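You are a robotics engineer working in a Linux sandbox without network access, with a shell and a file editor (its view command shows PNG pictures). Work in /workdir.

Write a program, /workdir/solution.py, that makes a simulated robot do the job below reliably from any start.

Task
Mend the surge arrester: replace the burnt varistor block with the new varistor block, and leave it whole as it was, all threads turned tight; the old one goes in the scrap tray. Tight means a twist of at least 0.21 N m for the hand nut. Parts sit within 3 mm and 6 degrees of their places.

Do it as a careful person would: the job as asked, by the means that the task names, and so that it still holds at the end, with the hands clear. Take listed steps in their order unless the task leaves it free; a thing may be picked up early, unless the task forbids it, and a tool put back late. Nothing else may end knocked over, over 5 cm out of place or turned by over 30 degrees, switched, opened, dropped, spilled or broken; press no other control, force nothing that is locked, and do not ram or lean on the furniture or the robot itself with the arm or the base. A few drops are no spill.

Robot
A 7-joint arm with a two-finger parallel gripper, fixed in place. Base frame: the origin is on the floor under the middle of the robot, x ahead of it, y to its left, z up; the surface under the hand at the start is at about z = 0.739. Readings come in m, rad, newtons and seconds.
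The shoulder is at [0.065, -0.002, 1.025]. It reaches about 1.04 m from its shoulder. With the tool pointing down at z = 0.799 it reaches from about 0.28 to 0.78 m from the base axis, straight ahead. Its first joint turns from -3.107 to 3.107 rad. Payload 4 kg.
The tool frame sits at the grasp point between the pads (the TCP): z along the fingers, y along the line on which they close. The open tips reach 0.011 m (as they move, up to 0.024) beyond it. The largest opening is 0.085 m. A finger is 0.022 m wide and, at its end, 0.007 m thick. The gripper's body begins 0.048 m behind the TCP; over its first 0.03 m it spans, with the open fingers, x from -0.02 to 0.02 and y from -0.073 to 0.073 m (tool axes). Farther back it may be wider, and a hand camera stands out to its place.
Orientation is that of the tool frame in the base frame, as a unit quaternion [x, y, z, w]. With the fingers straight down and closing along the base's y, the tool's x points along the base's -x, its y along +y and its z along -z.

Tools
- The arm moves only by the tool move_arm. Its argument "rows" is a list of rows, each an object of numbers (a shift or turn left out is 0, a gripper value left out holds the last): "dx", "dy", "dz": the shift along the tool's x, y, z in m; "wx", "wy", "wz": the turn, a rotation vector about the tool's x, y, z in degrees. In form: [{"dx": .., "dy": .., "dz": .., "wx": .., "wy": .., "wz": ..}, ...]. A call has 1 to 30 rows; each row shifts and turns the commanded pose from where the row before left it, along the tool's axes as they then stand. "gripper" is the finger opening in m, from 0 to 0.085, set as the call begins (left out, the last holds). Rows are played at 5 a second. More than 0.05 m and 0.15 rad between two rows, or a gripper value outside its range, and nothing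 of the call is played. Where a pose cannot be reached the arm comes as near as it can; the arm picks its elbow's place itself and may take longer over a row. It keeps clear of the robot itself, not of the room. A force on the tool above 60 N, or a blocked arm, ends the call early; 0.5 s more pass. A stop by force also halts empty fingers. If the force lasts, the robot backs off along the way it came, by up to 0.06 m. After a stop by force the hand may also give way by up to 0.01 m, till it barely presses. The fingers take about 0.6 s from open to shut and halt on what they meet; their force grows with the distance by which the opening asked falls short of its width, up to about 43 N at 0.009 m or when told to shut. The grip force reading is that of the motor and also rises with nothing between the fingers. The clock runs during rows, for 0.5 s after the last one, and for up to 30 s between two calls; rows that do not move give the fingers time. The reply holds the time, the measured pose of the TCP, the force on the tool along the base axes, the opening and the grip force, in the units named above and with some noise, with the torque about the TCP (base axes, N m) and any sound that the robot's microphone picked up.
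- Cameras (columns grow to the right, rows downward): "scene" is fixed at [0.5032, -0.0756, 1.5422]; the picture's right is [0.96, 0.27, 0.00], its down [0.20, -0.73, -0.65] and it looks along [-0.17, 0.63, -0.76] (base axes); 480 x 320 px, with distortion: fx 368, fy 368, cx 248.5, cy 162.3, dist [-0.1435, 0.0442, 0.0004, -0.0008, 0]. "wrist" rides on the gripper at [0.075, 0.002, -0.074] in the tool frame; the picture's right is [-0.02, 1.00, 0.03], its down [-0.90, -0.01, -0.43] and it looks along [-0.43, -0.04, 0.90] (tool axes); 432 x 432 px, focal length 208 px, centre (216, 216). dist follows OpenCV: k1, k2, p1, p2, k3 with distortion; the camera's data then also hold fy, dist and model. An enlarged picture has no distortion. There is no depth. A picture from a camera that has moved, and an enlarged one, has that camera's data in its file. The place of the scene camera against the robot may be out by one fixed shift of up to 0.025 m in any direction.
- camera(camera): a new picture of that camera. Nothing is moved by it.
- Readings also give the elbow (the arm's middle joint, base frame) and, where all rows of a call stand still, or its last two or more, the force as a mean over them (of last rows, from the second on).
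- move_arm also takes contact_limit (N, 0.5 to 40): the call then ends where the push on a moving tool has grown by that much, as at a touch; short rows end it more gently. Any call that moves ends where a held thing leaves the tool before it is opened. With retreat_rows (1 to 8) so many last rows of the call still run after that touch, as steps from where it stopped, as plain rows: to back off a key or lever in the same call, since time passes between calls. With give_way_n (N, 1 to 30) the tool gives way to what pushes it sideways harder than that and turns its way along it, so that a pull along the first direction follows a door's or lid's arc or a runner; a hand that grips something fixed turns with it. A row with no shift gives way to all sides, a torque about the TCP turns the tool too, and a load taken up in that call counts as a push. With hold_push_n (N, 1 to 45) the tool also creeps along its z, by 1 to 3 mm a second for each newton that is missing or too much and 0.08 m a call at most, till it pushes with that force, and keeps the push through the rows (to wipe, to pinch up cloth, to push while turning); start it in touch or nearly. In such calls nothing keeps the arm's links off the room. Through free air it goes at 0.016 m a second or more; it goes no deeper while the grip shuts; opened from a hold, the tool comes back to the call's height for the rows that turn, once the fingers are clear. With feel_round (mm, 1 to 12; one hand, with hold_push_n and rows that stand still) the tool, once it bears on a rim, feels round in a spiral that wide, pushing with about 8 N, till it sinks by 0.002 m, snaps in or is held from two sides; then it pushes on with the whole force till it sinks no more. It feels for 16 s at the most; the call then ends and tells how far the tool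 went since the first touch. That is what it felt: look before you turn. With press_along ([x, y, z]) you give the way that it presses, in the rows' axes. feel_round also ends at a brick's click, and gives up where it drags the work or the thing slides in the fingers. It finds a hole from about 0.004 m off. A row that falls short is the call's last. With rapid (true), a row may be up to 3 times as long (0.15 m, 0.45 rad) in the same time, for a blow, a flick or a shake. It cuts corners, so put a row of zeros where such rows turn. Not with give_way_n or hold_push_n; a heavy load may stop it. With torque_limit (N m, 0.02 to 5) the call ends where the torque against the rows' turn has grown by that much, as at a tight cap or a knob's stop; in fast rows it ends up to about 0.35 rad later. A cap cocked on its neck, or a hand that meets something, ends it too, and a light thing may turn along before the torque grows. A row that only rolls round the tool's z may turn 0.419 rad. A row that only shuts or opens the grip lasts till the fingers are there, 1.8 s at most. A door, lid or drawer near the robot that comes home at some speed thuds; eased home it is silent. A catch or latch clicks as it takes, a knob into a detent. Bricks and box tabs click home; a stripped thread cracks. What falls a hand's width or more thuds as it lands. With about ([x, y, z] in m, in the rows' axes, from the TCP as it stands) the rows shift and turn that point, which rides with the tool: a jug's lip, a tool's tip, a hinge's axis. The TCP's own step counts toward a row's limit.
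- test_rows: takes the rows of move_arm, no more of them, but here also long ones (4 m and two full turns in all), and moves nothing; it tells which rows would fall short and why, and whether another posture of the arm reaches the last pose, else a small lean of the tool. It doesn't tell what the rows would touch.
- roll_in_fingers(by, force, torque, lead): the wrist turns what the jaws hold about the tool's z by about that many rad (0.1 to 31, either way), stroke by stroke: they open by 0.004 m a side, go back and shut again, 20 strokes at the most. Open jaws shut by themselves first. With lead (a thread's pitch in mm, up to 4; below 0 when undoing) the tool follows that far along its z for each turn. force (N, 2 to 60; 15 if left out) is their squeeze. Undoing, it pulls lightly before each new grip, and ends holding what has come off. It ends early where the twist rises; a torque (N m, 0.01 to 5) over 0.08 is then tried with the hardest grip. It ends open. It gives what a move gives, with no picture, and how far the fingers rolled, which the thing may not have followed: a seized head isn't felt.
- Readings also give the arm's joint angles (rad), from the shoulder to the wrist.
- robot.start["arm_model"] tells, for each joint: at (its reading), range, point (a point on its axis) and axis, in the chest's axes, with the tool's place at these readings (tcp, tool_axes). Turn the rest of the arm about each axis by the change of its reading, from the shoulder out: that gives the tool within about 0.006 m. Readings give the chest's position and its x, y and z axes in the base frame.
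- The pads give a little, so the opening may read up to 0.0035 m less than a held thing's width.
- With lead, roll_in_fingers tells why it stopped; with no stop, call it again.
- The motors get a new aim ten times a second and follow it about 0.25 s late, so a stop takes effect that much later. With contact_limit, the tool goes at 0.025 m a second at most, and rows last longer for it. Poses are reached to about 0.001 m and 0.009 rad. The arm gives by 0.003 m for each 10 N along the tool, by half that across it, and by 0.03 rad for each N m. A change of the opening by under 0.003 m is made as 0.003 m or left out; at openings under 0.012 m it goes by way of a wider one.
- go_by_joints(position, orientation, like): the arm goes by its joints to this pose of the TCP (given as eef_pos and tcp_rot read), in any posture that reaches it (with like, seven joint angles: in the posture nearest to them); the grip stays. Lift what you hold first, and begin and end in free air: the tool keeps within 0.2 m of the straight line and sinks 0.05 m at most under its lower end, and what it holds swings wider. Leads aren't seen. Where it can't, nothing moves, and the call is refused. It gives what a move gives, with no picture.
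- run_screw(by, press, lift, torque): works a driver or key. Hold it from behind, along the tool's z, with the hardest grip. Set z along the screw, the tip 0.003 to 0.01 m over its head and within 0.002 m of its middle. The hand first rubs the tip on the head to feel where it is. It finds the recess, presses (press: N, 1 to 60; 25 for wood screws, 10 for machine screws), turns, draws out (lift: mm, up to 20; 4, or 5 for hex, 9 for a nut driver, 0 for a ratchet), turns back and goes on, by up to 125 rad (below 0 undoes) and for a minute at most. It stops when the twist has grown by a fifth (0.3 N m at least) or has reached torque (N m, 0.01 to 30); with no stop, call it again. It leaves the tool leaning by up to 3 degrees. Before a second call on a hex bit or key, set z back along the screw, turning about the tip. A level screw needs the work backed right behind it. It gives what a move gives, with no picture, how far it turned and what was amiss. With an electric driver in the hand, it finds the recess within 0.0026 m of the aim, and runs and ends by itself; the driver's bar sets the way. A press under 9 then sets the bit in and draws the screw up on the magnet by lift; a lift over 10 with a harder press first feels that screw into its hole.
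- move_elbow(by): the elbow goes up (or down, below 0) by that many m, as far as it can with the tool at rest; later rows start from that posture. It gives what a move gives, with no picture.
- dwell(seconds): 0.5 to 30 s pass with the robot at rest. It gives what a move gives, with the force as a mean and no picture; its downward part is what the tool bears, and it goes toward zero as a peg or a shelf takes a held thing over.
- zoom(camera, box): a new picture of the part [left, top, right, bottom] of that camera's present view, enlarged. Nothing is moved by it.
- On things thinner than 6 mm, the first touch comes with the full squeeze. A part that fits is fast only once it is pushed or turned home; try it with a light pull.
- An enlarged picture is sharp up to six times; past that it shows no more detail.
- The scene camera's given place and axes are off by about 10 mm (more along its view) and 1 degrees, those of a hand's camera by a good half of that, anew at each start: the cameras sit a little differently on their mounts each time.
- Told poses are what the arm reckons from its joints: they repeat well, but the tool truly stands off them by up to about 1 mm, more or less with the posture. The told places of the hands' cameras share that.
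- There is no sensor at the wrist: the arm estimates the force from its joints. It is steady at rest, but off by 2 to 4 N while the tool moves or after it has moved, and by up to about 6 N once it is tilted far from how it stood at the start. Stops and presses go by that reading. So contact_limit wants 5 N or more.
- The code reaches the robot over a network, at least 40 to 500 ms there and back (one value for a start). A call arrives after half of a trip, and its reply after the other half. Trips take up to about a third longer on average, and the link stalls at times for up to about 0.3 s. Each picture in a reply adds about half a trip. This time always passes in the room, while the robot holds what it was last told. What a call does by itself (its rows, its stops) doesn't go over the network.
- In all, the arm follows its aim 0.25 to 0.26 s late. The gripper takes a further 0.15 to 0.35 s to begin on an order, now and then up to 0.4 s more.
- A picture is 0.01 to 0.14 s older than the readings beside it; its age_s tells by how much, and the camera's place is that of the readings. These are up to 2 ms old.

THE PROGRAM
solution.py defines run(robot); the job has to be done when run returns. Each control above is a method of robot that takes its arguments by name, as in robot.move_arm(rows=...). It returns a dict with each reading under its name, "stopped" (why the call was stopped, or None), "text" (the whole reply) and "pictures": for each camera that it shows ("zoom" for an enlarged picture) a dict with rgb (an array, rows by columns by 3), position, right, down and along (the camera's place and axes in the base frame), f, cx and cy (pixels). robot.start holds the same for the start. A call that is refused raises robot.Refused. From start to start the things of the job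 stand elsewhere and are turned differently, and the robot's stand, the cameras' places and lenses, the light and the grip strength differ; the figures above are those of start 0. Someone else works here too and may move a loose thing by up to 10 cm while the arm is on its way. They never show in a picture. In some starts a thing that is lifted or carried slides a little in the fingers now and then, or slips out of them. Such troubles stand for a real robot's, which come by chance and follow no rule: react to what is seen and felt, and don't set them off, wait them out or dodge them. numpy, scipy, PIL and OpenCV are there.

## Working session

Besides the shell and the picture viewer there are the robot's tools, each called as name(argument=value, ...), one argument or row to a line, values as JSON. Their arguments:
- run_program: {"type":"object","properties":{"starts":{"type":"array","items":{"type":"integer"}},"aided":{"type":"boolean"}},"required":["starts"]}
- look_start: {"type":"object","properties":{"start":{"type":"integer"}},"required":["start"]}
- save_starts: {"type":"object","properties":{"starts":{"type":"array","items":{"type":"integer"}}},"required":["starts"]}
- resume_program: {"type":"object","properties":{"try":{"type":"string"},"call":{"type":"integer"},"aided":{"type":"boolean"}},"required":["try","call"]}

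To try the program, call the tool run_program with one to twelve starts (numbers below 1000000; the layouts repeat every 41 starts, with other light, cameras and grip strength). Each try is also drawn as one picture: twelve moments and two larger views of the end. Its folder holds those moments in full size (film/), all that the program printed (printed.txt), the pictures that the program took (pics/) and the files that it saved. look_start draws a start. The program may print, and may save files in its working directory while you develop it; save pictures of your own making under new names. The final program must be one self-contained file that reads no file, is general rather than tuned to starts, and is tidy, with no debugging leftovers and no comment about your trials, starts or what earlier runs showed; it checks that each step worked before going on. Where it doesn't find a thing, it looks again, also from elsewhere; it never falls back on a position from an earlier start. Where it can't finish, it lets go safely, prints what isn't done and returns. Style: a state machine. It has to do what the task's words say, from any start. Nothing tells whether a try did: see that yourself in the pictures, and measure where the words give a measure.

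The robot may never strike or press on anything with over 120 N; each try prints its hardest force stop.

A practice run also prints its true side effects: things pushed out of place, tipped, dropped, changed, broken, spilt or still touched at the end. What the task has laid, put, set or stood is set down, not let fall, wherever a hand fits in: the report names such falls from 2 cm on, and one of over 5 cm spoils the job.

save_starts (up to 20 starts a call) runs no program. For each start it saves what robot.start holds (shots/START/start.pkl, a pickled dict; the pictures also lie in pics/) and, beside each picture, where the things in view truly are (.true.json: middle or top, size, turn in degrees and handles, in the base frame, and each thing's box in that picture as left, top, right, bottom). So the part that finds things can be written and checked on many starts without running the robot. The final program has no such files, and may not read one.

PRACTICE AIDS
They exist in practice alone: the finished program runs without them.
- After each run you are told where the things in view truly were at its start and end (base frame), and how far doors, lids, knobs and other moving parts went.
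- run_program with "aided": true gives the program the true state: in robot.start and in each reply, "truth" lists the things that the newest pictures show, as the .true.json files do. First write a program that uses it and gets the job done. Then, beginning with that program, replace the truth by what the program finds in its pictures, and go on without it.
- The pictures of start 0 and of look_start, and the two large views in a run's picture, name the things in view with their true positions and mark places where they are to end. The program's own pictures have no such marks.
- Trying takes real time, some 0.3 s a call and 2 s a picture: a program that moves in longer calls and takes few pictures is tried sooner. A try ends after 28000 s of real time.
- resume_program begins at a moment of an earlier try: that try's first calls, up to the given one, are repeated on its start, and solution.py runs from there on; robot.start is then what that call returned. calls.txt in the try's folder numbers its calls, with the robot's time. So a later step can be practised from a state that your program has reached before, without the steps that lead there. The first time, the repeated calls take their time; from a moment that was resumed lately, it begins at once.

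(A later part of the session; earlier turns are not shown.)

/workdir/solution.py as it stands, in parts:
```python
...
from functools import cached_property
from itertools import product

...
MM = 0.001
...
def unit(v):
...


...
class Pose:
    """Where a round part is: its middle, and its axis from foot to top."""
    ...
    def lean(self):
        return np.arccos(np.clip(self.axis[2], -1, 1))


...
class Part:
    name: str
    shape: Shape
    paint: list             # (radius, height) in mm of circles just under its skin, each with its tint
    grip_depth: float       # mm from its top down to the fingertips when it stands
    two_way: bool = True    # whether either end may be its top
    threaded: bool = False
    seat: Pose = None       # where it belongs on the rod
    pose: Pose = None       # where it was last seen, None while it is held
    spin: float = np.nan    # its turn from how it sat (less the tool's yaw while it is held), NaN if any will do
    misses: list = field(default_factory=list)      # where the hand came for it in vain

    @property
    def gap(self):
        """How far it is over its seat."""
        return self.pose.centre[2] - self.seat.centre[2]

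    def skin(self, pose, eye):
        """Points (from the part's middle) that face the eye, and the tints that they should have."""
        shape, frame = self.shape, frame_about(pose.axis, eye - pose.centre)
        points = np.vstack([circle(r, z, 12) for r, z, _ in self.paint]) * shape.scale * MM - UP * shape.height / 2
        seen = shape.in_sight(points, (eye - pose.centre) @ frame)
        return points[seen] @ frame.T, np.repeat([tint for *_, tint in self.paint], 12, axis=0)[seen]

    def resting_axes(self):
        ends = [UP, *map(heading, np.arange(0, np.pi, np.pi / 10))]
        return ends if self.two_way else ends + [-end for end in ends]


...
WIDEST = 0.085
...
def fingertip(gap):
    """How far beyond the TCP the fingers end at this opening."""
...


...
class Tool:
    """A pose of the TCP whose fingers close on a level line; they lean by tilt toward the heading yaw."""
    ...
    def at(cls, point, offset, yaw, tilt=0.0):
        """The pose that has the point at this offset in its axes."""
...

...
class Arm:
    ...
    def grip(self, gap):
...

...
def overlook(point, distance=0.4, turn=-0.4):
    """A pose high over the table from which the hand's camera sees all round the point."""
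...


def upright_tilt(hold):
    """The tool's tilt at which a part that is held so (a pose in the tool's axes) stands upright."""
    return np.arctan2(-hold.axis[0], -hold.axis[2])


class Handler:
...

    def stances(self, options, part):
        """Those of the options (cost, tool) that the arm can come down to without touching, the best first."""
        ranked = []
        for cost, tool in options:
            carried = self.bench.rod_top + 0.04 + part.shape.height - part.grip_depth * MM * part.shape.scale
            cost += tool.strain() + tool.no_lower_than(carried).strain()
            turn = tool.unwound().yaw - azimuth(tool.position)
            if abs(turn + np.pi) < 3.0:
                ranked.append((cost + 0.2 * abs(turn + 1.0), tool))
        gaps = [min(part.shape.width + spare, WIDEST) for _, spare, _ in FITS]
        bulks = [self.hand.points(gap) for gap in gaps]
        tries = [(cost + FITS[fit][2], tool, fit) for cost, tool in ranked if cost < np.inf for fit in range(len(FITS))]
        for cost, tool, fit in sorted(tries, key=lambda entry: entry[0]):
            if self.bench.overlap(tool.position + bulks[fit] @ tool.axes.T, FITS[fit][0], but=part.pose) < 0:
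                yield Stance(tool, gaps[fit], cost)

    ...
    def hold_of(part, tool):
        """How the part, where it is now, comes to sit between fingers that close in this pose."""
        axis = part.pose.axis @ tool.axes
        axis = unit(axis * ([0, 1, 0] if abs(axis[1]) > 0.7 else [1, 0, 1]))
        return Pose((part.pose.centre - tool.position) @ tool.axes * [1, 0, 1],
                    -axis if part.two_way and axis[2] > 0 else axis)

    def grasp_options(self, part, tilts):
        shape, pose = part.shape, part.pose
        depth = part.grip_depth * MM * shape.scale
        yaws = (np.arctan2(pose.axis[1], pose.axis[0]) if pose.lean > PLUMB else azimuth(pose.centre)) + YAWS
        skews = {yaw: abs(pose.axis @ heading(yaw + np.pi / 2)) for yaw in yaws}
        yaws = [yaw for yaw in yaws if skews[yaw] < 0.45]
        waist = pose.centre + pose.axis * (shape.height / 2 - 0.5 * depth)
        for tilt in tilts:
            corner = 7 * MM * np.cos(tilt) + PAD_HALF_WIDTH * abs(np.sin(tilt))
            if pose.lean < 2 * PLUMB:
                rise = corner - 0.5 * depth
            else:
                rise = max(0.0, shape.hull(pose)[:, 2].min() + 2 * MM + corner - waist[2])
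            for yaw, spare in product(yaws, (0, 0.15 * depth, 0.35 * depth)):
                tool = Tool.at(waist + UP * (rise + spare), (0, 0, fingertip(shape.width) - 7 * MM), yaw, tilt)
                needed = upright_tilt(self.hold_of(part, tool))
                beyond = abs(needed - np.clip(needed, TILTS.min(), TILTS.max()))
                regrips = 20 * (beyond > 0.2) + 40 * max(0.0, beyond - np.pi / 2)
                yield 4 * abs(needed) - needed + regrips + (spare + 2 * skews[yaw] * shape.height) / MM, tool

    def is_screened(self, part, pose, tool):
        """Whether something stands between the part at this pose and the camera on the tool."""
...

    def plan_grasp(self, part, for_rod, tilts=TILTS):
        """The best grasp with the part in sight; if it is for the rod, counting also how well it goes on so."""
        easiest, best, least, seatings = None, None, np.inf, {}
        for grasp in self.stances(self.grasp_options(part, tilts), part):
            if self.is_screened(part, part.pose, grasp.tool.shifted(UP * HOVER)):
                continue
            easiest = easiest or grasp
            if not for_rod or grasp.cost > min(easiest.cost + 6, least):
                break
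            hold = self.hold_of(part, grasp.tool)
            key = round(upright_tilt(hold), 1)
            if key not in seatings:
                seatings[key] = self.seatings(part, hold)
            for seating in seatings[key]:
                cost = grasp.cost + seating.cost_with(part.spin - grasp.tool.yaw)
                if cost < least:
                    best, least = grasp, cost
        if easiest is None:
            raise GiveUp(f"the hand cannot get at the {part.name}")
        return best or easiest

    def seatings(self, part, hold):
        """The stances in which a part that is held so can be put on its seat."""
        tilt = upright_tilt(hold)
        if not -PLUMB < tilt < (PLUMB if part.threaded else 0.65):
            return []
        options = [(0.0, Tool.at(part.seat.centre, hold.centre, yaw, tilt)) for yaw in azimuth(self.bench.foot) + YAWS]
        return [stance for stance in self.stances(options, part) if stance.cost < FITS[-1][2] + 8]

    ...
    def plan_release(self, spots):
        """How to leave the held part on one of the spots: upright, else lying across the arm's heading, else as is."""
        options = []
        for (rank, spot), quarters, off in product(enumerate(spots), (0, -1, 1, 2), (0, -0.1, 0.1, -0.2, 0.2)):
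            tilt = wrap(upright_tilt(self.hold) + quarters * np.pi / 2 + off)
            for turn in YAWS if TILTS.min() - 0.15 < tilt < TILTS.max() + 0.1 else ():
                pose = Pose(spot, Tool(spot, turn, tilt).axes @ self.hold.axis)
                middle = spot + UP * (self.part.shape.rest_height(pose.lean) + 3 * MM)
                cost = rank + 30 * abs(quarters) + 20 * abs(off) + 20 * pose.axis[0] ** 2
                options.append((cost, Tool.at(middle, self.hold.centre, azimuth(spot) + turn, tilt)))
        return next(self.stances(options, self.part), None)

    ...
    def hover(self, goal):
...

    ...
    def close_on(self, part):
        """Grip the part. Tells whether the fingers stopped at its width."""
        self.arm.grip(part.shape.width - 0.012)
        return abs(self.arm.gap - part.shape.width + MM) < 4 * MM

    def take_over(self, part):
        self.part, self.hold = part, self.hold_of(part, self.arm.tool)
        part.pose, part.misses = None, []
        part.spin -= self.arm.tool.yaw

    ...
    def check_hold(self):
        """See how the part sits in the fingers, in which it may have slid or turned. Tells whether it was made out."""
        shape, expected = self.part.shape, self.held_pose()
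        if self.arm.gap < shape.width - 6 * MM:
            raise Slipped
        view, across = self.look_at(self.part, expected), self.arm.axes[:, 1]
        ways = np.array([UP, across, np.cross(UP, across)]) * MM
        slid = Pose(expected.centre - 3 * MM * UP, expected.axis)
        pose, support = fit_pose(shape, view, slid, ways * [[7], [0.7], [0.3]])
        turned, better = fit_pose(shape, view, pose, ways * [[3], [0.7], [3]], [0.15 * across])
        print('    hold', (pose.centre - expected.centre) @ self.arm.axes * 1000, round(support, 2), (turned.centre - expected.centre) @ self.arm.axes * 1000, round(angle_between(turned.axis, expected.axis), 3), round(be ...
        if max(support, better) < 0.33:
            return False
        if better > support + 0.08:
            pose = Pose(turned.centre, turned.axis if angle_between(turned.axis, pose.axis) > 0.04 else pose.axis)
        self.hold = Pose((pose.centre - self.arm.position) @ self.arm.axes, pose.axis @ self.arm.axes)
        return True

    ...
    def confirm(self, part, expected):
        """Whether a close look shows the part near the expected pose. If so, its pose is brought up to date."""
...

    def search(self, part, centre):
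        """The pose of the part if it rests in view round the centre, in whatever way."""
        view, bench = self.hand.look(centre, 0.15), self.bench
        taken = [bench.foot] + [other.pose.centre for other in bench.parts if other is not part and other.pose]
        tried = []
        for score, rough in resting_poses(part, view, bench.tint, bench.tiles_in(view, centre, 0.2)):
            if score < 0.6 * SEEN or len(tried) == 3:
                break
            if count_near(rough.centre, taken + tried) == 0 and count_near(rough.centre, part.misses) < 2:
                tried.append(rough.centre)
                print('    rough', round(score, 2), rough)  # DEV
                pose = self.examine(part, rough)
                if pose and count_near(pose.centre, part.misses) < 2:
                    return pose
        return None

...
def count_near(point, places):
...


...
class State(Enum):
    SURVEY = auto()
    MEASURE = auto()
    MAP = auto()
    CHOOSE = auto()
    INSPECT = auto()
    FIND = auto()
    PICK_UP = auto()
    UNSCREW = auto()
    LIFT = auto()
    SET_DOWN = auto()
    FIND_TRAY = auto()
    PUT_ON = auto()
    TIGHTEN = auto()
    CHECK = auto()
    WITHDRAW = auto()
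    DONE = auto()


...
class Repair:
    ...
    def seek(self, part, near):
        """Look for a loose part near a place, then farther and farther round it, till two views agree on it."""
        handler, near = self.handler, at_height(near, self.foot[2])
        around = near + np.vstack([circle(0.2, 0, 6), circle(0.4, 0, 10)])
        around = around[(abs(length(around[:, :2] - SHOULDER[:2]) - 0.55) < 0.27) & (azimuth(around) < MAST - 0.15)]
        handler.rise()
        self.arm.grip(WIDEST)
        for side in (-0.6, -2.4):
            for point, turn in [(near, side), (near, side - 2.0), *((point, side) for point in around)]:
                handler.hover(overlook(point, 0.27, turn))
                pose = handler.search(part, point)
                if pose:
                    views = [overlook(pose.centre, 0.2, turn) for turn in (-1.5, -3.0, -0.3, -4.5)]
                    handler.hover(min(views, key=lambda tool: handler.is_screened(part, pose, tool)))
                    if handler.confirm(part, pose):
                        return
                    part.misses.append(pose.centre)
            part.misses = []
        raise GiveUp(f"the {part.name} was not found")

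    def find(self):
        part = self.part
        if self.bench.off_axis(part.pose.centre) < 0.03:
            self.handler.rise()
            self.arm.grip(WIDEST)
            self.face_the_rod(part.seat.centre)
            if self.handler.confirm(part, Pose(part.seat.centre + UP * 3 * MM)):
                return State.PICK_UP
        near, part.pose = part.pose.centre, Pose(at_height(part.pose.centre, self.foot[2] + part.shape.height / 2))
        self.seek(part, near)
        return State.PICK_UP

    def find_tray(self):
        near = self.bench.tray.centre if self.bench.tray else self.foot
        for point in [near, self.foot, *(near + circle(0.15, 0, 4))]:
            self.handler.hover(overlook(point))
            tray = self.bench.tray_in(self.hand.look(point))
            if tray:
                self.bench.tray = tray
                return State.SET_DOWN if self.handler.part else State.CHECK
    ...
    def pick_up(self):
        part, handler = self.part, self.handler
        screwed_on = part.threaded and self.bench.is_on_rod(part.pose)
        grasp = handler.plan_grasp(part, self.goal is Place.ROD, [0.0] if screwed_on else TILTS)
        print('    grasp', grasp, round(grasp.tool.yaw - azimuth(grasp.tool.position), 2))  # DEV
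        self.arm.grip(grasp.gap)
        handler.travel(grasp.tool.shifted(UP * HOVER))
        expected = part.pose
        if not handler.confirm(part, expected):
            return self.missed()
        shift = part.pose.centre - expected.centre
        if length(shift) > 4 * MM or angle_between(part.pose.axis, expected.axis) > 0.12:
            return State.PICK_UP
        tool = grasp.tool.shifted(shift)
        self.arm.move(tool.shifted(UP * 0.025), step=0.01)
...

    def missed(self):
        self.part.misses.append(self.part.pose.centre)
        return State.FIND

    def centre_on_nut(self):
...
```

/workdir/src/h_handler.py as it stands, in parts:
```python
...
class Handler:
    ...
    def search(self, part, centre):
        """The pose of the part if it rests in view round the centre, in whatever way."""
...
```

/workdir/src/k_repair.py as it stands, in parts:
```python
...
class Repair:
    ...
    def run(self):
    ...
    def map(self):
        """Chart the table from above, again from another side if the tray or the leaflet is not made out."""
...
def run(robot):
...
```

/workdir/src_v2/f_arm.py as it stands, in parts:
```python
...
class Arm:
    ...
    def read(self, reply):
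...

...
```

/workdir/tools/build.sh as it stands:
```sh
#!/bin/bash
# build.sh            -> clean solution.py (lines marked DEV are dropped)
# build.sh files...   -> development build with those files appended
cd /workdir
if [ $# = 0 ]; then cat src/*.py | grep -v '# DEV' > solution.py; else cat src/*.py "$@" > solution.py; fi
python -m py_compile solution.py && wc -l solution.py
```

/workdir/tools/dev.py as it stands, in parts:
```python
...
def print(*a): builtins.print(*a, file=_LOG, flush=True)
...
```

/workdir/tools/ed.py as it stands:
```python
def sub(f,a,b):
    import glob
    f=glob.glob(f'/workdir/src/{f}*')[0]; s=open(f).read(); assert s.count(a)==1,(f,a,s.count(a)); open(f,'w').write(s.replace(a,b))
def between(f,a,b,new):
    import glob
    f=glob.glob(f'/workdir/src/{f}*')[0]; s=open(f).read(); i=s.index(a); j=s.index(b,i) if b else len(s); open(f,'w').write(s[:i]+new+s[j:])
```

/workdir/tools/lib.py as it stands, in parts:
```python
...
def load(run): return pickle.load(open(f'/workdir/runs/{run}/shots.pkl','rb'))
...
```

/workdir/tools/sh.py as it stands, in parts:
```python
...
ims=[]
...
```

run_program(
  starts=[221,222,223,224,225,226,227,228,229,230,231,232],
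  aided=true,
)

```text
start 221: the program ran to its end; ended at 923 s after 251 calls; force stops 0; side effects: none; picture: runs/029_start221/film.png
truly, at the start (base frame, m): varistor block middle [0.512, 0.184, 0.747], turned -160.0 degrees; porcelain housing middle [0.488, 0.48, 0.808], turned -56.0 degrees; end plate middle [0.488, 0.48, 0.858], turned -56.0 degrees; hand nut middle [0.488, 0.48, 0.874], turned 42.0 degrees; scrap tray top [0.612, 0.37, 0.739], turned -42.0 degrees
truly, at the end (base frame, m): porcelain housing middle [0.489, 0.481, 0.808], turned -56.0 degrees; end plate middle [0.487, 0.481, 0.858], turned -56.0 degrees; hand nut middle [0.488, 0.48, 0.873], turned -23.0 degrees; burnt varistor block middle [0.617, 0.372, 0.751], turned -41.0 degrees; scrap tray top [0.612, 0.37, 0.739], turned -42.0 degrees; scrap tray middle [0.612, 0.37, 0.751], turned -42.0 degrees; leaflet middle [0.683, 0.641, 0.865], turned -59.0 degrees

start 222: the program ran to its end; ended at 939 s after 339 calls; force stops 0; side effects: none; picture: runs/029_start222/film.png
truly, at the start (base frame, m): varistor block middle [0.535, 0.351, 0.748], turned 132.0 degrees; porcelain housing middle [0.432, 0.437, 0.807], turned -45.0 degrees; end plate middle [0.432, 0.437, 0.855], turned -45.0 degrees; hand nut middle [0.432, 0.437, 0.87], turned 112.0 degrees; scrap tray top [0.638, 0.2, 0.74], turned -85.0 degrees
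truly, at the end (base frame, m): porcelain housing middle [0.433, 0.437, 0.807], turned -45.0 degrees; end plate middle [0.432, 0.437, 0.855], turned -45.0 degrees; hand nut middle [0.478, 0.577, 0.75], turned 42.0 degrees; burnt varistor block middle [0.642, 0.2, 0.752], turned -76.0 degrees; scrap tray top [0.638, 0.2, 0.74], turned -85.0 degrees; leaflet middle [0.616, 0.578, 0.864], turned -49.0 degrees
truly, parts that move: proving unit power switch turns from -18 (shut) to 18 (open) degrees: -18 at the start, -18 to -18 on the way, -18 at the end

start 223: the program ran to its end; ended at 733 s after 211 calls; force stops 0; side effects: none; picture: runs/029_start223/film.png
truly, at the start (base frame, m): varistor block middle [0.139, 0.501, 0.745], turned 67.0 degrees; porcelain housing middle [0.018, 0.609, 0.802], turned -6.0 degrees; end plate middle [0.018, 0.609, 0.847], turned -6.0 degrees; hand nut middle [0.018, 0.609, 0.864], turned 88.0 degrees; scrap tray top [0.346, 0.585, 0.737], turned 18.0 degrees
truly, at the end (base frame, m): porcelain housing middle [0.018, 0.609, 0.802], turned -6.0 degrees; end plate middle [0.018, 0.609, 0.847], turned -8.0 degrees; hand nut middle [0.018, 0.609, 0.861], turned -72.0 degrees; burnt varistor block middle [0.346, 0.586, 0.749], turned -21.0 degrees; scrap tray top [0.346, 0.585, 0.737], turned 18.0 degrees; scrap tray middle [0.346, 0.585, 0.748], turned 18.0 degrees

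start 224: the program ran to its end; ended at 854 s after 288 calls; force stops 0; side effects: none; picture: runs/029_start224/film.png
truly, at the start (base frame, m): varistor block middle [0.276, 0.338, 0.76], turned -126.0 degrees; porcelain housing middle [0.317, 0.513, 0.822], turned -42.0 degrees; end plate middle [0.317, 0.513, 0.872], turned -42.0 degrees; hand nut middle [0.317, 0.513, 0.889], turned -104.0 degrees; scrap tray top [0.446, 0.302, 0.752], turned -171.0 degrees; scrap tray middle [0.446, 0.302, 0.764], turned -171.0 degrees; leaflet middle [0.561, 0.597, 0.877], turned -28.0 degrees
truly, at the end (base frame, m): porcelain housing middle [0.315, 0.512, 0.822], turned -41.0 degrees; end plate middle [0.317, 0.514, 0.872], turned -42.0 degrees; hand nut middle [0.317, 0.513, 0.887], turned -162.0 degrees; burnt varistor block middle [0.449, 0.301, 0.765], turned -98.0 degrees; scrap tray top [0.446, 0.302, 0.752], turned -171.0 degrees; scrap tray middle [0.446, 0.302, 0.764], turned -171.0 degrees

start 225: the program ran to its end; ended at 726 s after 207 calls; force stops 0; side effects: none; picture: runs/029_start225/film.png
truly, at the start (base frame, m): varistor block middle [0.614, 0.288, 0.749], turned 43.0 degrees; porcelain housing middle [0.635, 0.201, 0.809], turned -83.0 degrees; end plate middle [0.635, 0.201, 0.857], turned -83.0 degrees; hand nut middle [0.635, 0.201, 0.873], turned 60.0 degrees; scrap tray top [0.607, -0.047, 0.741], turned -68.0 degrees; scrap tray middle [0.607, -0.047, 0.751], turned -68.0 degrees
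truly, at the end (base frame, m): porcelain housing middle [0.635, 0.202, 0.809], turned -81.0 degrees; end plate middle [0.636, 0.201, 0.856], turned -83.0 degrees; hand nut middle [0.635, 0.201, 0.871], turned -76.0 degrees; burnt varistor block middle [0.61, -0.046, 0.753], turned -108.0 degrees; scrap tray top [0.607, -0.047, 0.741], turned -68.0 degrees; scrap tray middle [0.607, -0.047, 0.751], turned -68.0 degrees

start 226: the program ran to its end; ended at 978 s after 336 calls; force stops 0; side effects: none; picture: runs/029_start226/film.png
truly, at the start (base frame, m): varistor block middle [0.524, 0.126, 0.753], turned -150.0 degrees; porcelain housing middle [0.471, 0.421, 0.812], turned -55.0 degrees; end plate middle [0.471, 0.421, 0.859], turned -55.0 degrees; hand nut middle [0.471, 0.421, 0.873], turned -55.0 degrees; scrap tray top [0.622, 0.203, 0.745], turned -60.0 degrees
truly, at the end (base frame, m): porcelain housing middle [0.47, 0.422, 0.812], turned -56.0 degrees; end plate middle [0.471, 0.421, 0.859], turned -57.0 degrees; hand nut middle [0.471, 0.421, 0.873], turned -113.0 degrees; burnt varistor block middle [0.626, 0.204, 0.757], turned -81.0 degrees; scrap tray top [0.622, 0.203, 0.745], turned -60.0 degrees; scrap tray middle [0.622, 0.203, 0.756], turned -60.0 degrees; leaflet middle [0.694, 0.487, 0.867], turned -48.0 degrees

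start 227: the program ran to its end; ended at 806 s after 226 calls; force stops 0; side effects: none; picture: runs/029_start227/film.png
truly, at the start (base frame, m): varistor block middle [0.698, -0.07, 0.756], turned -86.0 degrees; porcelain housing middle [0.65, 0.061, 0.813], turned -85.0 degrees; end plate middle [0.65, 0.061, 0.86], turned -85.0 degrees; hand nut middle [0.65, 0.061, 0.874], turned -85.0 degrees; scrap tray top [0.652, -0.313, 0.748], turned -76.0 degrees
truly, at the end (base frame, m): porcelain housing middle [0.65, 0.062, 0.813], turned -85.0 degrees; end plate middle [0.65, 0.062, 0.86], turned -82.0 degrees; hand nut middle [0.65, 0.061, 0.874], turned -20.0 degrees; burnt varistor block middle [0.654, -0.312, 0.76], turned -119.0 degrees; scrap tray top [0.652, -0.313, 0.748], turned -76.0 degrees; scrap tray middle [0.652, -0.313, 0.759], turned -76.0 degrees

start 228: the program ran to its end; ended at 914 s after 298 calls; force stops 0; side effects: none; picture: runs/029_start228/film.png
truly, at the start (base frame, m): varistor block middle [0.382, 0.471, 0.742], turned -59.0 degrees; porcelain housing middle [0.293, 0.533, 0.799], turned -32.0 degrees; end plate middle [0.293, 0.533, 0.846], turned -32.0 degrees; hand nut middle [0.293, 0.533, 0.86], turned -32.0 degrees; scrap tray top [0.49, 0.336, 0.734], turned -69.0 degrees; scrap tray middle [0.49, 0.336, 0.745], turned -69.0 degrees; leaflet middle [0.312, 0.74, 0.86], turned -36.0 degrees
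truly, at the end (base frame, m): porcelain housing middle [0.293, 0.534, 0.799], turned -32.0 degrees; end plate middle [0.293, 0.533, 0.846], turned -33.0 degrees; hand nut middle [0.293, 0.533, 0.86], turned -120.0 degrees; burnt varistor block middle [0.491, 0.337, 0.746], turned -106.0 degrees; scrap tray top [0.49, 0.336, 0.734], turned -69.0 degrees; scrap tray middle [0.49, 0.336, 0.745], turned -69.0 degrees

start 229: the program ran to its end; ended at 932 s after 268 calls; force stops 0; side effects: none; picture: runs/029_start229/film.png
truly, at the start (base frame, m): varistor block middle [0.372, 0.321, 0.75], turned -21.0 degrees; porcelain housing middle [0.472, 0.434, 0.814], turned -48.0 degrees; end plate middle [0.472, 0.434, 0.866], turned -48.0 degrees; hand nut middle [0.472, 0.434, 0.885], turned -120.0 degrees; scrap tray top [0.566, 0.259, 0.741], turned -13.0 degrees; scrap tray middle [0.566, 0.259, 0.752], turned -13.0 degrees
truly, at the end (base frame, m): porcelain housing middle [0.471, 0.435, 0.814], turned -48.0 degrees; end plate middle [0.473, 0.434, 0.866], turned -48.0 degrees; hand nut middle [0.472, 0.434, 0.882], turned -30.0 degrees; burnt varistor block middle [0.569, 0.258, 0.754], turned -59.0 degrees; scrap tray top [0.566, 0.259, 0.741], turned -13.0 degrees; scrap tray middle [0.566, 0.259, 0.752], turned -13.0 degrees

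start 230: the program ran to its end; ended at 826 s after 268 calls; force stops 0; side effects: none; picture: runs/029_start230/film.png
truly, at the start (base frame, m): varistor block middle [0.106, -0.49, 0.745], turned -63.0 degrees; porcelain housing middle [0.203, -0.577, 0.809], turned -131.0 degrees; end plate middle [0.203, -0.577, 0.861], turned -131.0 degrees; hand nut middle [0.203, -0.577, 0.877], turned -131.0 degrees; scrap tray top [-0.018, -0.775, 0.736], turned -134.0 degrees
truly, at the end (base frame, m): porcelain housing middle [0.203, -0.576, 0.809], turned -131.0 degrees; end plate middle [0.203, -0.578, 0.861], turned -131.0 degrees; hand nut middle [0.203, -0.577, 0.877], turned 137.0 degrees; burnt varistor block middle [-0.019, -0.776, 0.749], turned -53.0 degrees; scrap tray top [-0.018, -0.775, 0.736], turned -134.0 degrees; scrap tray middle [-0.018, -0.775, 0.747], turned -134.0 degrees

start 231: the program ran to its end; ended at 805 s after 208 calls; force stops 0; side effects: none; picture: runs/029_start231/film.png
truly, at the start (base frame, m): varistor block middle [0.372, 0.422, 0.753], turned 102.0 degrees; porcelain housing middle [0.341, 0.596, 0.809], turned -38.0 degrees; end plate middle [0.341, 0.596, 0.854], turned -38.0 degrees; hand nut middle [0.341, 0.596, 0.869], turned -38.0 degrees; scrap tray top [0.516, 0.507, 0.746], turned -38.0 degrees; scrap tray middle [0.516, 0.507, 0.756], turned -38.0 degrees
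truly, at the end (base frame, m): porcelain housing middle [0.34, 0.597, 0.809], turned -38.0 degrees; end plate middle [0.342, 0.596, 0.854], turned -39.0 degrees; hand nut middle [0.341, 0.596, 0.868], turned -30.0 degrees; burnt varistor block middle [0.506, 0.495, 0.757], turned -168.0 degrees; scrap tray top [0.516, 0.507, 0.746], turned -38.0 degrees; scrap tray middle [0.516, 0.507, 0.756], turned -38.0 degrees; leaflet middle [0.499, 0.778, 0.884], turned -41.0 degrees

start 232: the program ran to its end; ended at 490 s after 105 calls; force stops 0; side effects: sa nut on the floor; picture: runs/029_start232/film.png
truly, at the start (base frame, m): varistor block middle [0.356, 0.491, 0.758], turned 127.0 degrees; porcelain housing middle [0.288, 0.639, 0.819], turned -37.0 degrees; end plate middle [0.288, 0.639, 0.869], turned -37.0 degrees; hand nut middle [0.288, 0.639, 0.885], turned 155.0 degrees; scrap tray top [0.477, 0.36, 0.749], turned 135.0 degrees
truly, at the end (base frame, m): varistor block middle [0.356, 0.491, 0.758], turned 127.0 degrees; porcelain housing middle [0.288, 0.639, 0.819], turned -37.0 degrees; end plate middle [0.288, 0.639, 0.869], turned -37.0 degrees; scrap tray top [0.477, 0.36, 0.749], turned 135.0 degrees; scrap tray middle [0.477, 0.36, 0.759], turned 135.0 degrees
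```

```bash
cd /workdir && N=$(ls runs | tail -1 | cut -c1-3); tools/sum.sh $N | sed -E 's/short.*spin/spin/'
```

```text
221 OK un 4 ti 3 spin nan -0.0 -0.0 1.0 0.0 nan ['PICK_UP new block RODx2', 'FIND new block RODx1', 'PUT_ON new block RODx2'] [] CPU 43
222 FAIL un 3 ti 0 spin nan 1.0 -0.0 0.0 ['PICK_UP disc RODx2', 'LIFT disc RODx2', 'PUT_ON disc RODx2', 'FIND disc RODx1', 'PICK_UP nut RODx7', 'FIND nut RODx6'] ['The pressure disc slipped out of the fingers.', 'The hand nut slipped out of the fingers.', 'Stopped, as the hand cannot get at the hand nut. Not done: the hand nut is not fitted.'] CPU 160
223 OK un 3 ti 4 spin nan 0.0 0.0 -0.0 nan [] ['  REFUSED go_by_joints it found no way there; nothing moved', '  REFUSED go_by_joints it found no way there; nothing moved'] CPU 32
224 OK un 2 ti 4 spin nan 0.0 0.0 -0.0 1.0 -0.0 nan ['PICK_UP nut RODx2', 'LIFT nut RODx2', 'PUT_ON nut RODx2', 'FIND nut RODx1'] ['The hand nut slipped out of the fingers.'] CPU 53
225 OK un 3 ti 4 spin nan 0.0 -0.0 0.0 nan [] [] CPU 33
226 OK un 4 ti 3 spin nan -1.0 -0.0 0.0 -1.0 1.0 nan ['PICK_UP nut TABLEx6', 'LIFT nut TABLEx4', 'SET_DOWN nut TABLEx3', 'FIND nut TABLEx2', 'PICK_UP sound block RODx3', 'FIND sound block RODx1'] ['The hand nut slipped out of the fingers.', 'The hand nut slipped out of the fingers.'] CPU 65
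227 OK un 3 ti 3 spin nan 1.0 0.0 1.0 nan ['PICK_UP plate TABLEx2', 'LIFT plate TABLEx2', 'FIND plate TABLEx1', 'PICK_UP disc RODx2', 'FIND disc RODx1'] ['The end plate slipped out of the fingers.'] CPU 39
228 OK un 3 ti 3 spin nan 0.0 -1.0 0.0 0.0 -0.0 nan ['PICK_UP nut TABLEx2', 'LIFT nut TABLEx2', 'SET_DOWN nut TABLEx2', 'FIND nut TABLEx1', 'PICK_UP sound block RODx3', 'FIND sound block RODx1'] ['The hand nut slipped out of the fingers.'] CPU 56
229 OK un 3 ti 4 spin nan 1.0 0.0 0.0 0.0 -0.0 nan [] [] CPU 45
230 OK un 3 ti 3 spin nan 0.0 -0.0 -0.0 0.0 -0.0 nan [] [] CPU 43
231 OK un 4 ti 4 spin nan -0.0 0.0 -0.0 nan [] [] CPU 33
232 FAIL un 4 ti 0 spin  ['FIND nut TABLEx1'] ['The hand nut slipped out of the fingers.', 'Stopped, as the hand nut was not found. Not done: the burnt block is not in the scrap tray; the hand nut is no'] CPU 111
```

```bash
cd /workdir && cat > tools/brief.sh <<'P'
#!/bin/bash
grep -E "${1:-STATE|confirm|slipped|grasp|hold|left the|examine|short|release|free|rough}" | sed -E 's/np.float64//g; s/porcelain |hand |pressure |varistor |Place\.//g; s/Stance\(tool=Tool\(position=array//; s/([0-9]\.[0-9]{3})[0-9]+/\1/g; s/ q \[[^]]*\]//; s/Pose\(centre=array//; s/axis=array//; s/ +/ /g' | cut -c1-170
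P
chmod +x tools/brief.sh; grep MAP runs/029_start222/log.txt | tools/brief.sh Rect; grep -o 'Rectangle.*' runs/029_start222/log.txt | cut -c120-300;  awk '/STATE PICK_UP hand nut Place.ROD/{f=1} f' runs/029_start222/log.txt | tools/brief.sh 'STATE|confirm|slipped|grasp|hold|left the|examine|free|contact_limit|gripper.: 0.01' | head -70; echo; grep -B6 -A2 'left the' runs/029_start232/log.txt | tools/brief.sh .
```

```text
MAP [0.431 0.437 0.735] Rectangle(centre=array([0.641, 0.199, 0.735]), yaw=(0.089), half=array([0.058, 0.080])) Rectangle(centre=array([0.623, 0.579, 0.735]), yaw=(0.727)
ctangle(centre=array([0.6239, 0.5791, 0.7359]), yaw=np.float64(0.727344813702696), half=array([0.1   , 0.2075]))
STATE PICK_UP nut ROD
 grasp ([0.315, 0.541, 0.763 ]), yaw=(0.082), tilt=(0.0)), gap=(0.048), cost=(0.009)) -1.05
 confirm nut [-0.355 0.025 0.000] 0.38 0.38
 198 move_arm 8 {'contact_limit': 7} t 517.0 p [0.315, 0.542, 0.763] F [-1.6, 0.4, 1.3] g 0.048 
 199 move_arm 1 {'gripper': 0.016} t 518.5 p [0.315, 0.542, 0.763] F [-1.9, 0.5, 0.8] g 0.027 
STATE LIFT nut ROD
 200 move_arm 3 {'contact_limit': 25} t 520.0 p [0.316, 0.542, 0.779] F [-1.3, 0.7, -1.8] g 0.027 
 hold [-0.140 -0.378 0.158] 0.39 [-2.431 -0.142 2.378] 0.042 0.43
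STATE PUT_ON nut ROD
 202 move_arm 14 t 523.5 p [0.408, 0.456, 0.917] F [-0.3, 0.6, -1.0] g 0.016 stopped in row 11: the held thing left the tool; the commanded pose is now the measured one [
The nut slipped out of the fingers.
STATE FIND nut ROD
 confirm nut [-0.144 0.211 -9.506 ] 0.09 0.01
 examine [0.32 0.32 0.32 0. 0. ] [0.42 0.42 0.42 0.33 0.14] ([0.471, 0.573, 0.752]), ([ 0.652, -0.757, 0.024]))
 confirm nut [ 0.332 -0.468 0.000] 0.39 0.39
STATE PICK_UP nut ROD
 grasp ([0.478, 0.563, 0.769]), yaw=(-4.262), tilt=(0.610)), gap=(0.036), cost=(32.045)) -5.2
 confirm nut [-0.925 1.247 0.002] 0.39 0.23
STATE FIND nut ROD
 examine [0.32 0.32 0.32 0. 0. ] [0.36 0.36 0.36 0.31 0.23] ([0.469, 0.573, 0.758]), ([ 0.648, -0.760, 0.035]))
 confirm nut [ 0.254 -0.794 0.000] 0.38 0.35
STATE PICK_UP nut ROD
 grasp ([0.478, 0.563, 0.769]), yaw=(-4.268), tilt=(0.610)), gap=(0.036), cost=(31.987)) -5.2
 confirm nut [-0.781 1.189 -0.004] 0.39 0.28
 232 move_arm 8 {'contact_limit': 7} t 604.4 p [0.478, 0.566, 0.784] F [-2.2, -0.4, -0.8] g 0.036 stopped in row 6: the force on the tool changed by as much as was asked;
STATE FIND nut ROD
 examine [0.14 0.14 0. 0. 0.09] [0.37 0.37 0.26 0.26 0.37] ([0.559, 0.655, 0.750]), ([-0.538, 0.839 , -0.079]))
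 examine [0.29 0.29 0.29 0.14 0.13] [0.42 0.42 0.42 0.36 0.38] ([0.472, 0.574 , 0.749]), ([ 0.656, -0.753, 0.025]))
 confirm nut [ 0.727 -0.175 0.003] 0.37 0.35
STATE PICK_UP nut ROD
 grasp ([0.478, 0.563, 0.769]), yaw=(-4.257), tilt=(0.610)), gap=(0.036), cost=(32.042)) -5.19
 confirm nut [-1.181 1.633 -0.002] 0.41 0.31
 272 move_arm 8 {'contact_limit': 7} t 733.1 p [0.477, 0.565, 0.782] F [-1.2, -0.5, 2.7] g 0.036 stopped in row 5: the force on the tool changed by as much as was asked; 
STATE FIND nut ROD
 examine [0.32 0.32 0.31 0.17 0.17] [0.39 0.39 0.39 0.38 0.38] ([0.468, 0.572, 0.760]), ([ 0.644 , -0.762 , 0.067]))
 confirm nut [ 0.236 -0.665 -0.003] 0.36 0.32
STATE PICK_UP nut ROD
 grasp ([0.478, 0.565, 0.770]), yaw=(-4.141), tilt=(0.523)), gap=(0.036), cost=(27.648)) -5.07
 confirm nut [-0.028 0.901 -0.000] 0.32 0.22
 free [ 0.118 -0.008 2.177] [ 0.671 -0.740 -0.029] 0.47
 287 move_arm 8 {'contact_limit': 7} t 776.8 p [0.479, 0.565, 0.784] F [-1.5, 0.1, -0.3] g 0.036 stopped in row 7: the force on the tool changed by as much as was asked; 
STATE FIND nut ROD
 examine [0.09 0.09 0. 0. 0.1 ] [0.38 0.38 0.26 0.26 0.37] ([0.558, 0.654, 0.755 ]), ([-0.536 , 0.839, -0.085]))
 examine [0.26 0.26 0.26 0.26 0.11] [0.4 0.4 0.4 0.4 0.35] ([0.472, 0.574, 0.75 ]), ([ 0.655, -0.754, 0.026 ]))
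 confirm nut [ 0.947 -0.381 -0.000] 0.35 0.33
STATE PICK_UP nut ROD
 grasp ([0.478, 0.563, 0.769]), yaw=(-4.259), tilt=(0.610)), gap=(0.036), cost=(32.037)) -5.19
 confirm nut [-0.986 1.180 -0.001] 0.39 0.3
 327 move_arm 8 {'contact_limit': 7} t 907.7 p [0.477, 0.564, 0.777] F [-3.0, -1.5, -0.5] g 0.036 stopped in row 8: the force on the tool changed by as much as was asked;
STATE FIND nut ROD
 examine [0.28 0.28 0.28 0.16 0.16] [0.37 0.37 0.37 0.36 0.36] ([0.476, 0.578 , 0.75 ]), ([ 0.664 , -0.747, 0.007]))
 confirm nut [ 0.207 -0.837 0.001] 0.33 0.32
STATE PICK_UP nut ROD

STATE LIFT nut TABLE
 48 move_arm 4 {'contact_limit': 25} t 298.9 p [0.288, 0.638, 0.937] F [0.4, 0.5, -3.3] g 0.029 
 49 pic 18 0.036
 hold [-0.094 -0.182 -3.555] 0.46 [-1.421 -0.246 -2.449] 0.02 0.47
STATE SET_DOWN nut TABLE
 release ([0.197, 0.519, 0.775]), yaw=(0.263), tilt=(0.003)), gap=(0.049), cost=(0.009))
 50 move_arm 12 t 302.2 p [0.197, 0.518, 0.909] F [1.3, -0.2, 1.3] g 0.0 stopped in row 11: the held thing left the tool; the commanded pose is now the measured one ['hea
The nut slipped out of the fingers.
 51 move_arm 1 {'gripper': 0.044} t 303.6 p [0.196, 0.518, 0.909] F [0.9, -0.5, 0.5] g 0.043 ['heard: thud, thud']
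```

```bash
cd /workdir && rm -f v/a.png; python - <<'P'
import pickle,subprocess
S=pickle.load(open('/workdir/runs/029_start222/shots.pkl','rb'))
i0=[i for i,s in enumerate(S) if s['tag']=='PICK_UP hand nut'][1:]
ids=sorted(set(i0+[i0[1]-1,i0[1]-2,i0[1]-3,len(S)-1,len(S)-2,len(S)-3]))
print(ids)
subprocess.run(['python','tools/sh.py','v/a.png','6','230','^('+'|'.join(map(str,ids))+'):','029_start222'])
P
```

```text
[58, 61, 62, 63, 64, 68, 85, 89, 106, 107, 108, 109]
```

View /workdir/v/a.png

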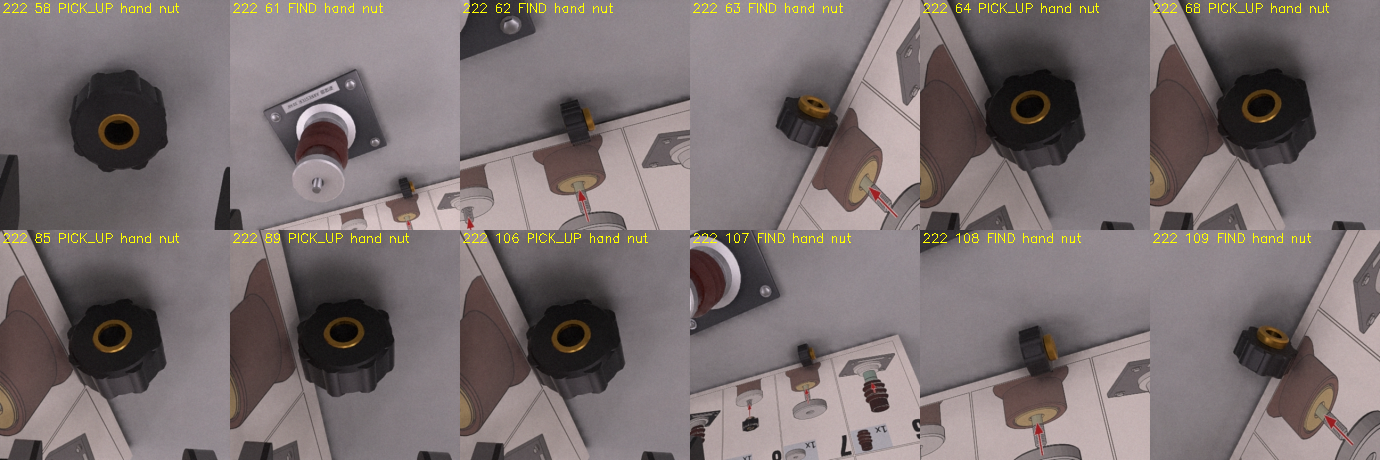

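```bash
cd /workdir && cat > tools/falls.py <<'P'
import pickle,glob,sys,re,numpy as np,collections
rows=[]
for d in sorted(glob.glob('/workdir/runs/0*_start*')):
    try: L=open(d+'/log.txt').read().split('\n'); foot,scale=pickle.load(open(d+'/foot.pkl','rb'))
    except Exception: continue
    for i,l in enumerate(L):
        m=re.match('The (.*) slipped',l)
        if not m: continue
        p=next(np.array(eval(re.search(r' p (\[.*?\])',x).group(1))) for x in L[i::-1] if ' p [' in x)
        h=p[2]-foot[2]-(0.085 if 'housing' in l else 0.028)
        off=np.linalg.norm((p-foot)[:2]); end=None; lean=None
        for x in L[i+1:]:
            if x.startswith('    examine'):
                v=re.findall(r'array\((\[.*?\])\)',x); end=np.array(eval(v[0])); lean=abs(eval(v[1])[2])<0.7
            if x.startswith('STATE PICK_UP'): break
            if x.startswith('Stopped'): end='lost'; break
        dist=9.99 if isinstance(end,str) else 0 if end is None else np.linalg.norm((end-p)[:2])
        rows.append((m.group(1).split()[-1],h,off,dist,lean,'left the tool' in L[i-1]))
for name in sorted({r[0] for r in rows}):
    for lo,hi in ((-1,.05),(.05,.11),(.11,.4)):
        R=[r for r in rows if r[0]==name and lo<r[1]<=hi and r[2]>0.012]
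        print(name,hi,' '.join(f"{r[3]*100:.0f}{'L' if r[4] else ''}{'*' if r[5] else ''}" for r in sorted(R,key=lambda r:r[3])))
print(len(rows),sum(r[5] for r in rows))
P
python tools/falls.py
```

```text
block 0.05 
block 0.11 2*
block 0.4 1* 2L 2 3 3L 4 5 6 7 9 10 10 14 17 999L 999 999 999L
disc 0.05 2*
disc 0.11 0* 0* 1*
disc 0.4 0* 1 2 2 3 3* 4* 6 9 9L* 13 999L 999L
housing 0.05 3L* 4L*
housing 0.11 8L* 8L*
housing 0.4 2 5L 9L 10L* 14L 14L 16L 16L 999 999 999
nut 0.05 1* 2* 4L* 4*
nut 0.11 
nut 0.4 2 3 5* 6 6 7 8 11 13 13L* 21 25 999 999L 999L 999*
plate 0.05 0* 0* 0*
plate 0.11 
plate 0.4 0* 1 1* 1 2 2 2 2 2L* 3 3 4 5 8L 11
103 35
```

```bash
cd /workdir && python - <<'P'
import sys; sys.path.insert(0,'tools')
from ed import *
# face grasps
sub('a_','''        return np.arccos(np.clip(self.axis[2], -1, 1))
''','''        return np.arccos(np.clip(self.axis[2], -1, 1))
''')
sub('h_','''def upright_tilt(hold):
    """The tool's tilt at which a part that is held so (a pose in the tool's axes) stands upright."""
    return np.arctan2(-hold.axis[0], -hold.axis[2])
''','''def by_faces(hold):
    """Whether a part that is held so (a pose in the tool's axes) has the pads on its ends, not on its side."""
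    return abs(hold.axis[1]) > 0.7


def width_in(part, hold):
    return part.shape.height if by_faces(hold) else part.shape.width


def upright_tilt(hold):
    """The tool's tilt at which a part that is held so stands upright; half a turn if there is none."""
    return np.pi if by_faces(hold) else np.arctan2(-hold.axis[0], -hold.axis[2])
''')
sub('h_','def stances(self, options, part):','def stances(self, options, part, width):')
sub('h_','gaps = [min(part.shape.width + spare, WIDEST)','gaps = [min(width + spare, WIDEST)')
between('h_','        axis = part.pose.axis @ tool.axes\n','    def grasp_options','''        hold = Pose((part.pose.centre - tool.position) @ tool.axes * [1, 0, 1], part.pose.axis @ tool.axes)
        axis = unit(hold.axis * ([0, 1, 0] if by_faces(hold) else [1, 0, 1]))
        return Pose(hold.centre, -axis if part.two_way and axis[2] > 0 else axis)

''')
sub('h_','''    def grasp_options(self, part, tilts):
''','''    def side_grasps(self, part, tilts):
        """Options to take the part by its side, near its top."""
''')
sub('h_','''                yield 4 * abs(needed) - needed + regrips + (spare + 2 * skews[yaw] * shape.height) / MM, tool
''','''                misfit = (spare + 2 * skews[yaw] * shape.height) / MM
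                yield 4 * abs(needed) - needed + regrips + misfit + 10 * part.fumbles_at(yaw), tool

    @staticmethod
    def face_grasps(part, tilts):
        """Options to take a short part that lies on its side by its ends, which serves to bring it into the open."""
        shape, pose = part.shape, part.pose
        if shape.height < shape.width and abs(pose.axis[2]) < 0.5:
            for tilt, side in product(tilts, (-1, 1)):
                yaw = np.arctan2(pose.axis[1], pose.axis[0]) + side * np.pi / 2
                tool = Tool.at(pose.centre, (0, 0, fingertip(shape.height) - 6 * MM), yaw, tilt)
                yield 28 + 4 * abs(tilt) + 10 * part.fumbles_at(yaw), tool
''')
sub('h_','''        for grasp in self.stances(self.grasp_options(part, tilts), part):
''','''        by_side = self.stances(self.side_grasps(part, tilts), part, part.shape.width)
        by_ends = self.stances(self.face_grasps(part, tilts), part, part.shape.height)
        for grasp in merge(by_side, by_ends, key=lambda stance: stance.cost):
''')
sub('h_','in self.stances(options, part) if','in self.stances(options, part, part.shape.width) if')
sub('h_','next(self.stances(options, self.part), None)','next(self.stances(options, self.part, width_in(self.part, self.hold)), None)')
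sub('h_','''        self.arm.grip(part.shape.width - 0.012)
        return abs(self.arm.gap - part.shape.width + MM) < 4 * MM
''','''        width = width_in(part, self.hold_of(part, self.arm.tool))
        self.arm.grip(width - 0.012)
        return abs(self.arm.gap - width + MM) < 4 * MM
''')
sub('h_','if self.arm.gap < shape.width - 6 * MM:','if self.arm.gap < width_in(self.part, self.hold) - 6 * MM:')
sub('h_','part.pose, part.misses = None, []','part.pose, part.misses, part.fumbles = None, [], []')
sub('a_','from itertools import product','from heapq import merge\nfrom itertools import product')
sub('b_','''came for it in vain
''','''came for it in vain
    fumbles: list = field(default_factory=list)     # the tool's yaws in which it has not got hold of it
''')
sub('b_','''    def skin(self''','''    def fumbles_at(self, yaw):
        return sum(abs(np.sin(yaw - tried)) < 0.5 for tried in self.fumbles)

    def skin(self''')
sub('k_','''        self.arm.grip(grasp.gap)
        handler.travel''','''        self.arm.grip(grasp.gap)
        handler.travel''')
sub('k_','''        self.part.misses.append(self.part.pose.centre)
''','''        self.part.misses.append(self.part.pose.centre)
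        self.part.fumbles.append(self.arm.tool.yaw)
''')
# review of the neighbours
between('k_','''                    views = [overlook(pose.centre, 0.2''','''            part.misses = []''','''                    if handler.visit(part, pose):
                        return
                    part.misses.append(pose.centre)
''')
sub('h_','''    def search(self, part, centre):''','''    def visit(self, part, pose):
        """Go to where the view of the pose is free, and confirm the part there."""
        views = [overlook(pose.centre, 0.2, turn) for turn in (-1.5, -3.0, -0.3, -4.5)]
        self.hover(min(views, key=lambda tool: self.is_screened(part, pose, tool)))
        return self.confirm(part, pose)

    def search(self, part, centre):''')
sub('k_','''        self.seek(part, near)
        return State.PICK_UP
''','''        self.seek(part, near)
        return State.REVIEW if count_near(part.pose.centre, part.misses) else State.PICK_UP

    def review(self):
        """The part is where the hand came for it in vain: see whether another has been moved into the way."""
        for other in self.bench.parts:
            if other is not self.part and other not in self.stack and not self.handler.visit(other, other.pose):
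                self.seek(other, other.pose.centre)
        return State.PICK_UP
''')
sub('k_','''    FIND = auto()
''','''    FIND = auto()
    REVIEW = auto()
''')
P
tools/build.sh; awk 'length>120' solution.py; sed -n 1,40p tools/lib.py
```

```text
1546 solution.py
import pickle,glob,sys,os
src=''.join(open(f).read() for f in sorted(glob.glob('/workdir/src/*.py')))
exec(compile(src,'solution_src','exec'))
np.set_printoptions(precision=2,suppress=True,linewidth=200)
def load(run): return pickle.load(open(f'/workdir/runs/{run}/shots.pkl','rb'))
def overlay(view,shape,pose,size=432,text='',crop=None):
    im=np.ascontiguousarray(view.rgb.astype(np.uint8)); k=size/im.shape[1]; im=cv2.resize(im,None,fx=k,fy=k,interpolation=cv2.INTER_AREA if k<1 else cv2.INTER_CUBIC)
    if pose is not None:
        p,t=shape.outline(pose,view.position)
        for u in (view.project(p+pose.centre)+0.5)*k-0.5: cv2.circle(im,(int(u[0]*16),int(u[1]*16)),12,(0,255,255),-1,cv2.LINE_AA,4)
    cv2.putText(im,text,(2,12),0,0.42,(255,255,0),1); return im
def sheet(ims,cols,out='/workdir/v/a.png'):
    h=max(i.shape[0] for i in ims); w=max(i.shape[1] for i in ims)
    ims=[np.pad(i,((0,h-i.shape[0]),(0,w-i.shape[1]),(0,0))) for i in ims]
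    while len(ims)%cols: ims.append(ims[0]*0)
    cv2.imwrite(out,np.vstack([np.hstack(ims[i:i+cols]) for i in range(0,len(ims),cols)])[:,:,::-1])
def cview(s,cal):
    v=View(s['pic'])
    if v.rgb.shape[0]==432:
        v.position=v.position+s['R']@cal[0]; v.axes=v.axes@Rotation.from_rotvec(cal[1]).as_matrix()
    return v
def data005():
    if os.path.exists('/workdir/v/cal005.pkl'): C=pickle.load(open('/workdir/v/cal005.pkl','rb'))
    for k,(cal,S,tz) in C.items(): yield k,load(k),cal,S,tz
def sview(s):
    v=View(s['pic']); v.hidden=np.unpackbits(s['hidden']).reshape(v.hidden.shape).astype(np.float32); return v
def runs(n): return sorted([os.path.basename(d) for d in glob.glob(f'/workdir/runs/{n:03d}_*')],key=lambda d:int(d.split('start')[1].split('_')[0]))
class FakeHand(Hand):
    def __init__(s,cam=(0.08,0,-0.075)):
        s.arm=None; s.lens=type('L',(),{})(); s.lens.position=np.array(cam)
def world(k,i=10):
    foot,S=pickle.load(open(f'/workdir/runs/{k}/foot.pkl','rb')); sh=load(k); b=Bench(sview(sh[i]),foot,S)
    st=[*[make_block('b%d'%j,S) for j in range(3)],make_disc(S),make_housing(S),make_plate(S),make_nut(S)]
    for part, height in zip(st, (29, 51.7, 74.4, 97.1, 29, 108.6, 120)): part.pose = part.seat = Pose(foot + UP * (height * MM * S + part.shape.height / 2))
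    b.parts=st; return b,sh
import json
def pview(run,name):
    j=json.load(open(f'/workdir/runs/{run}/pics/{name}.json')); j['rgb']=cv2.imread(f'/workdir/runs/{run}/pics/{name}.png')[:,:,::-1]; return View(j)
```

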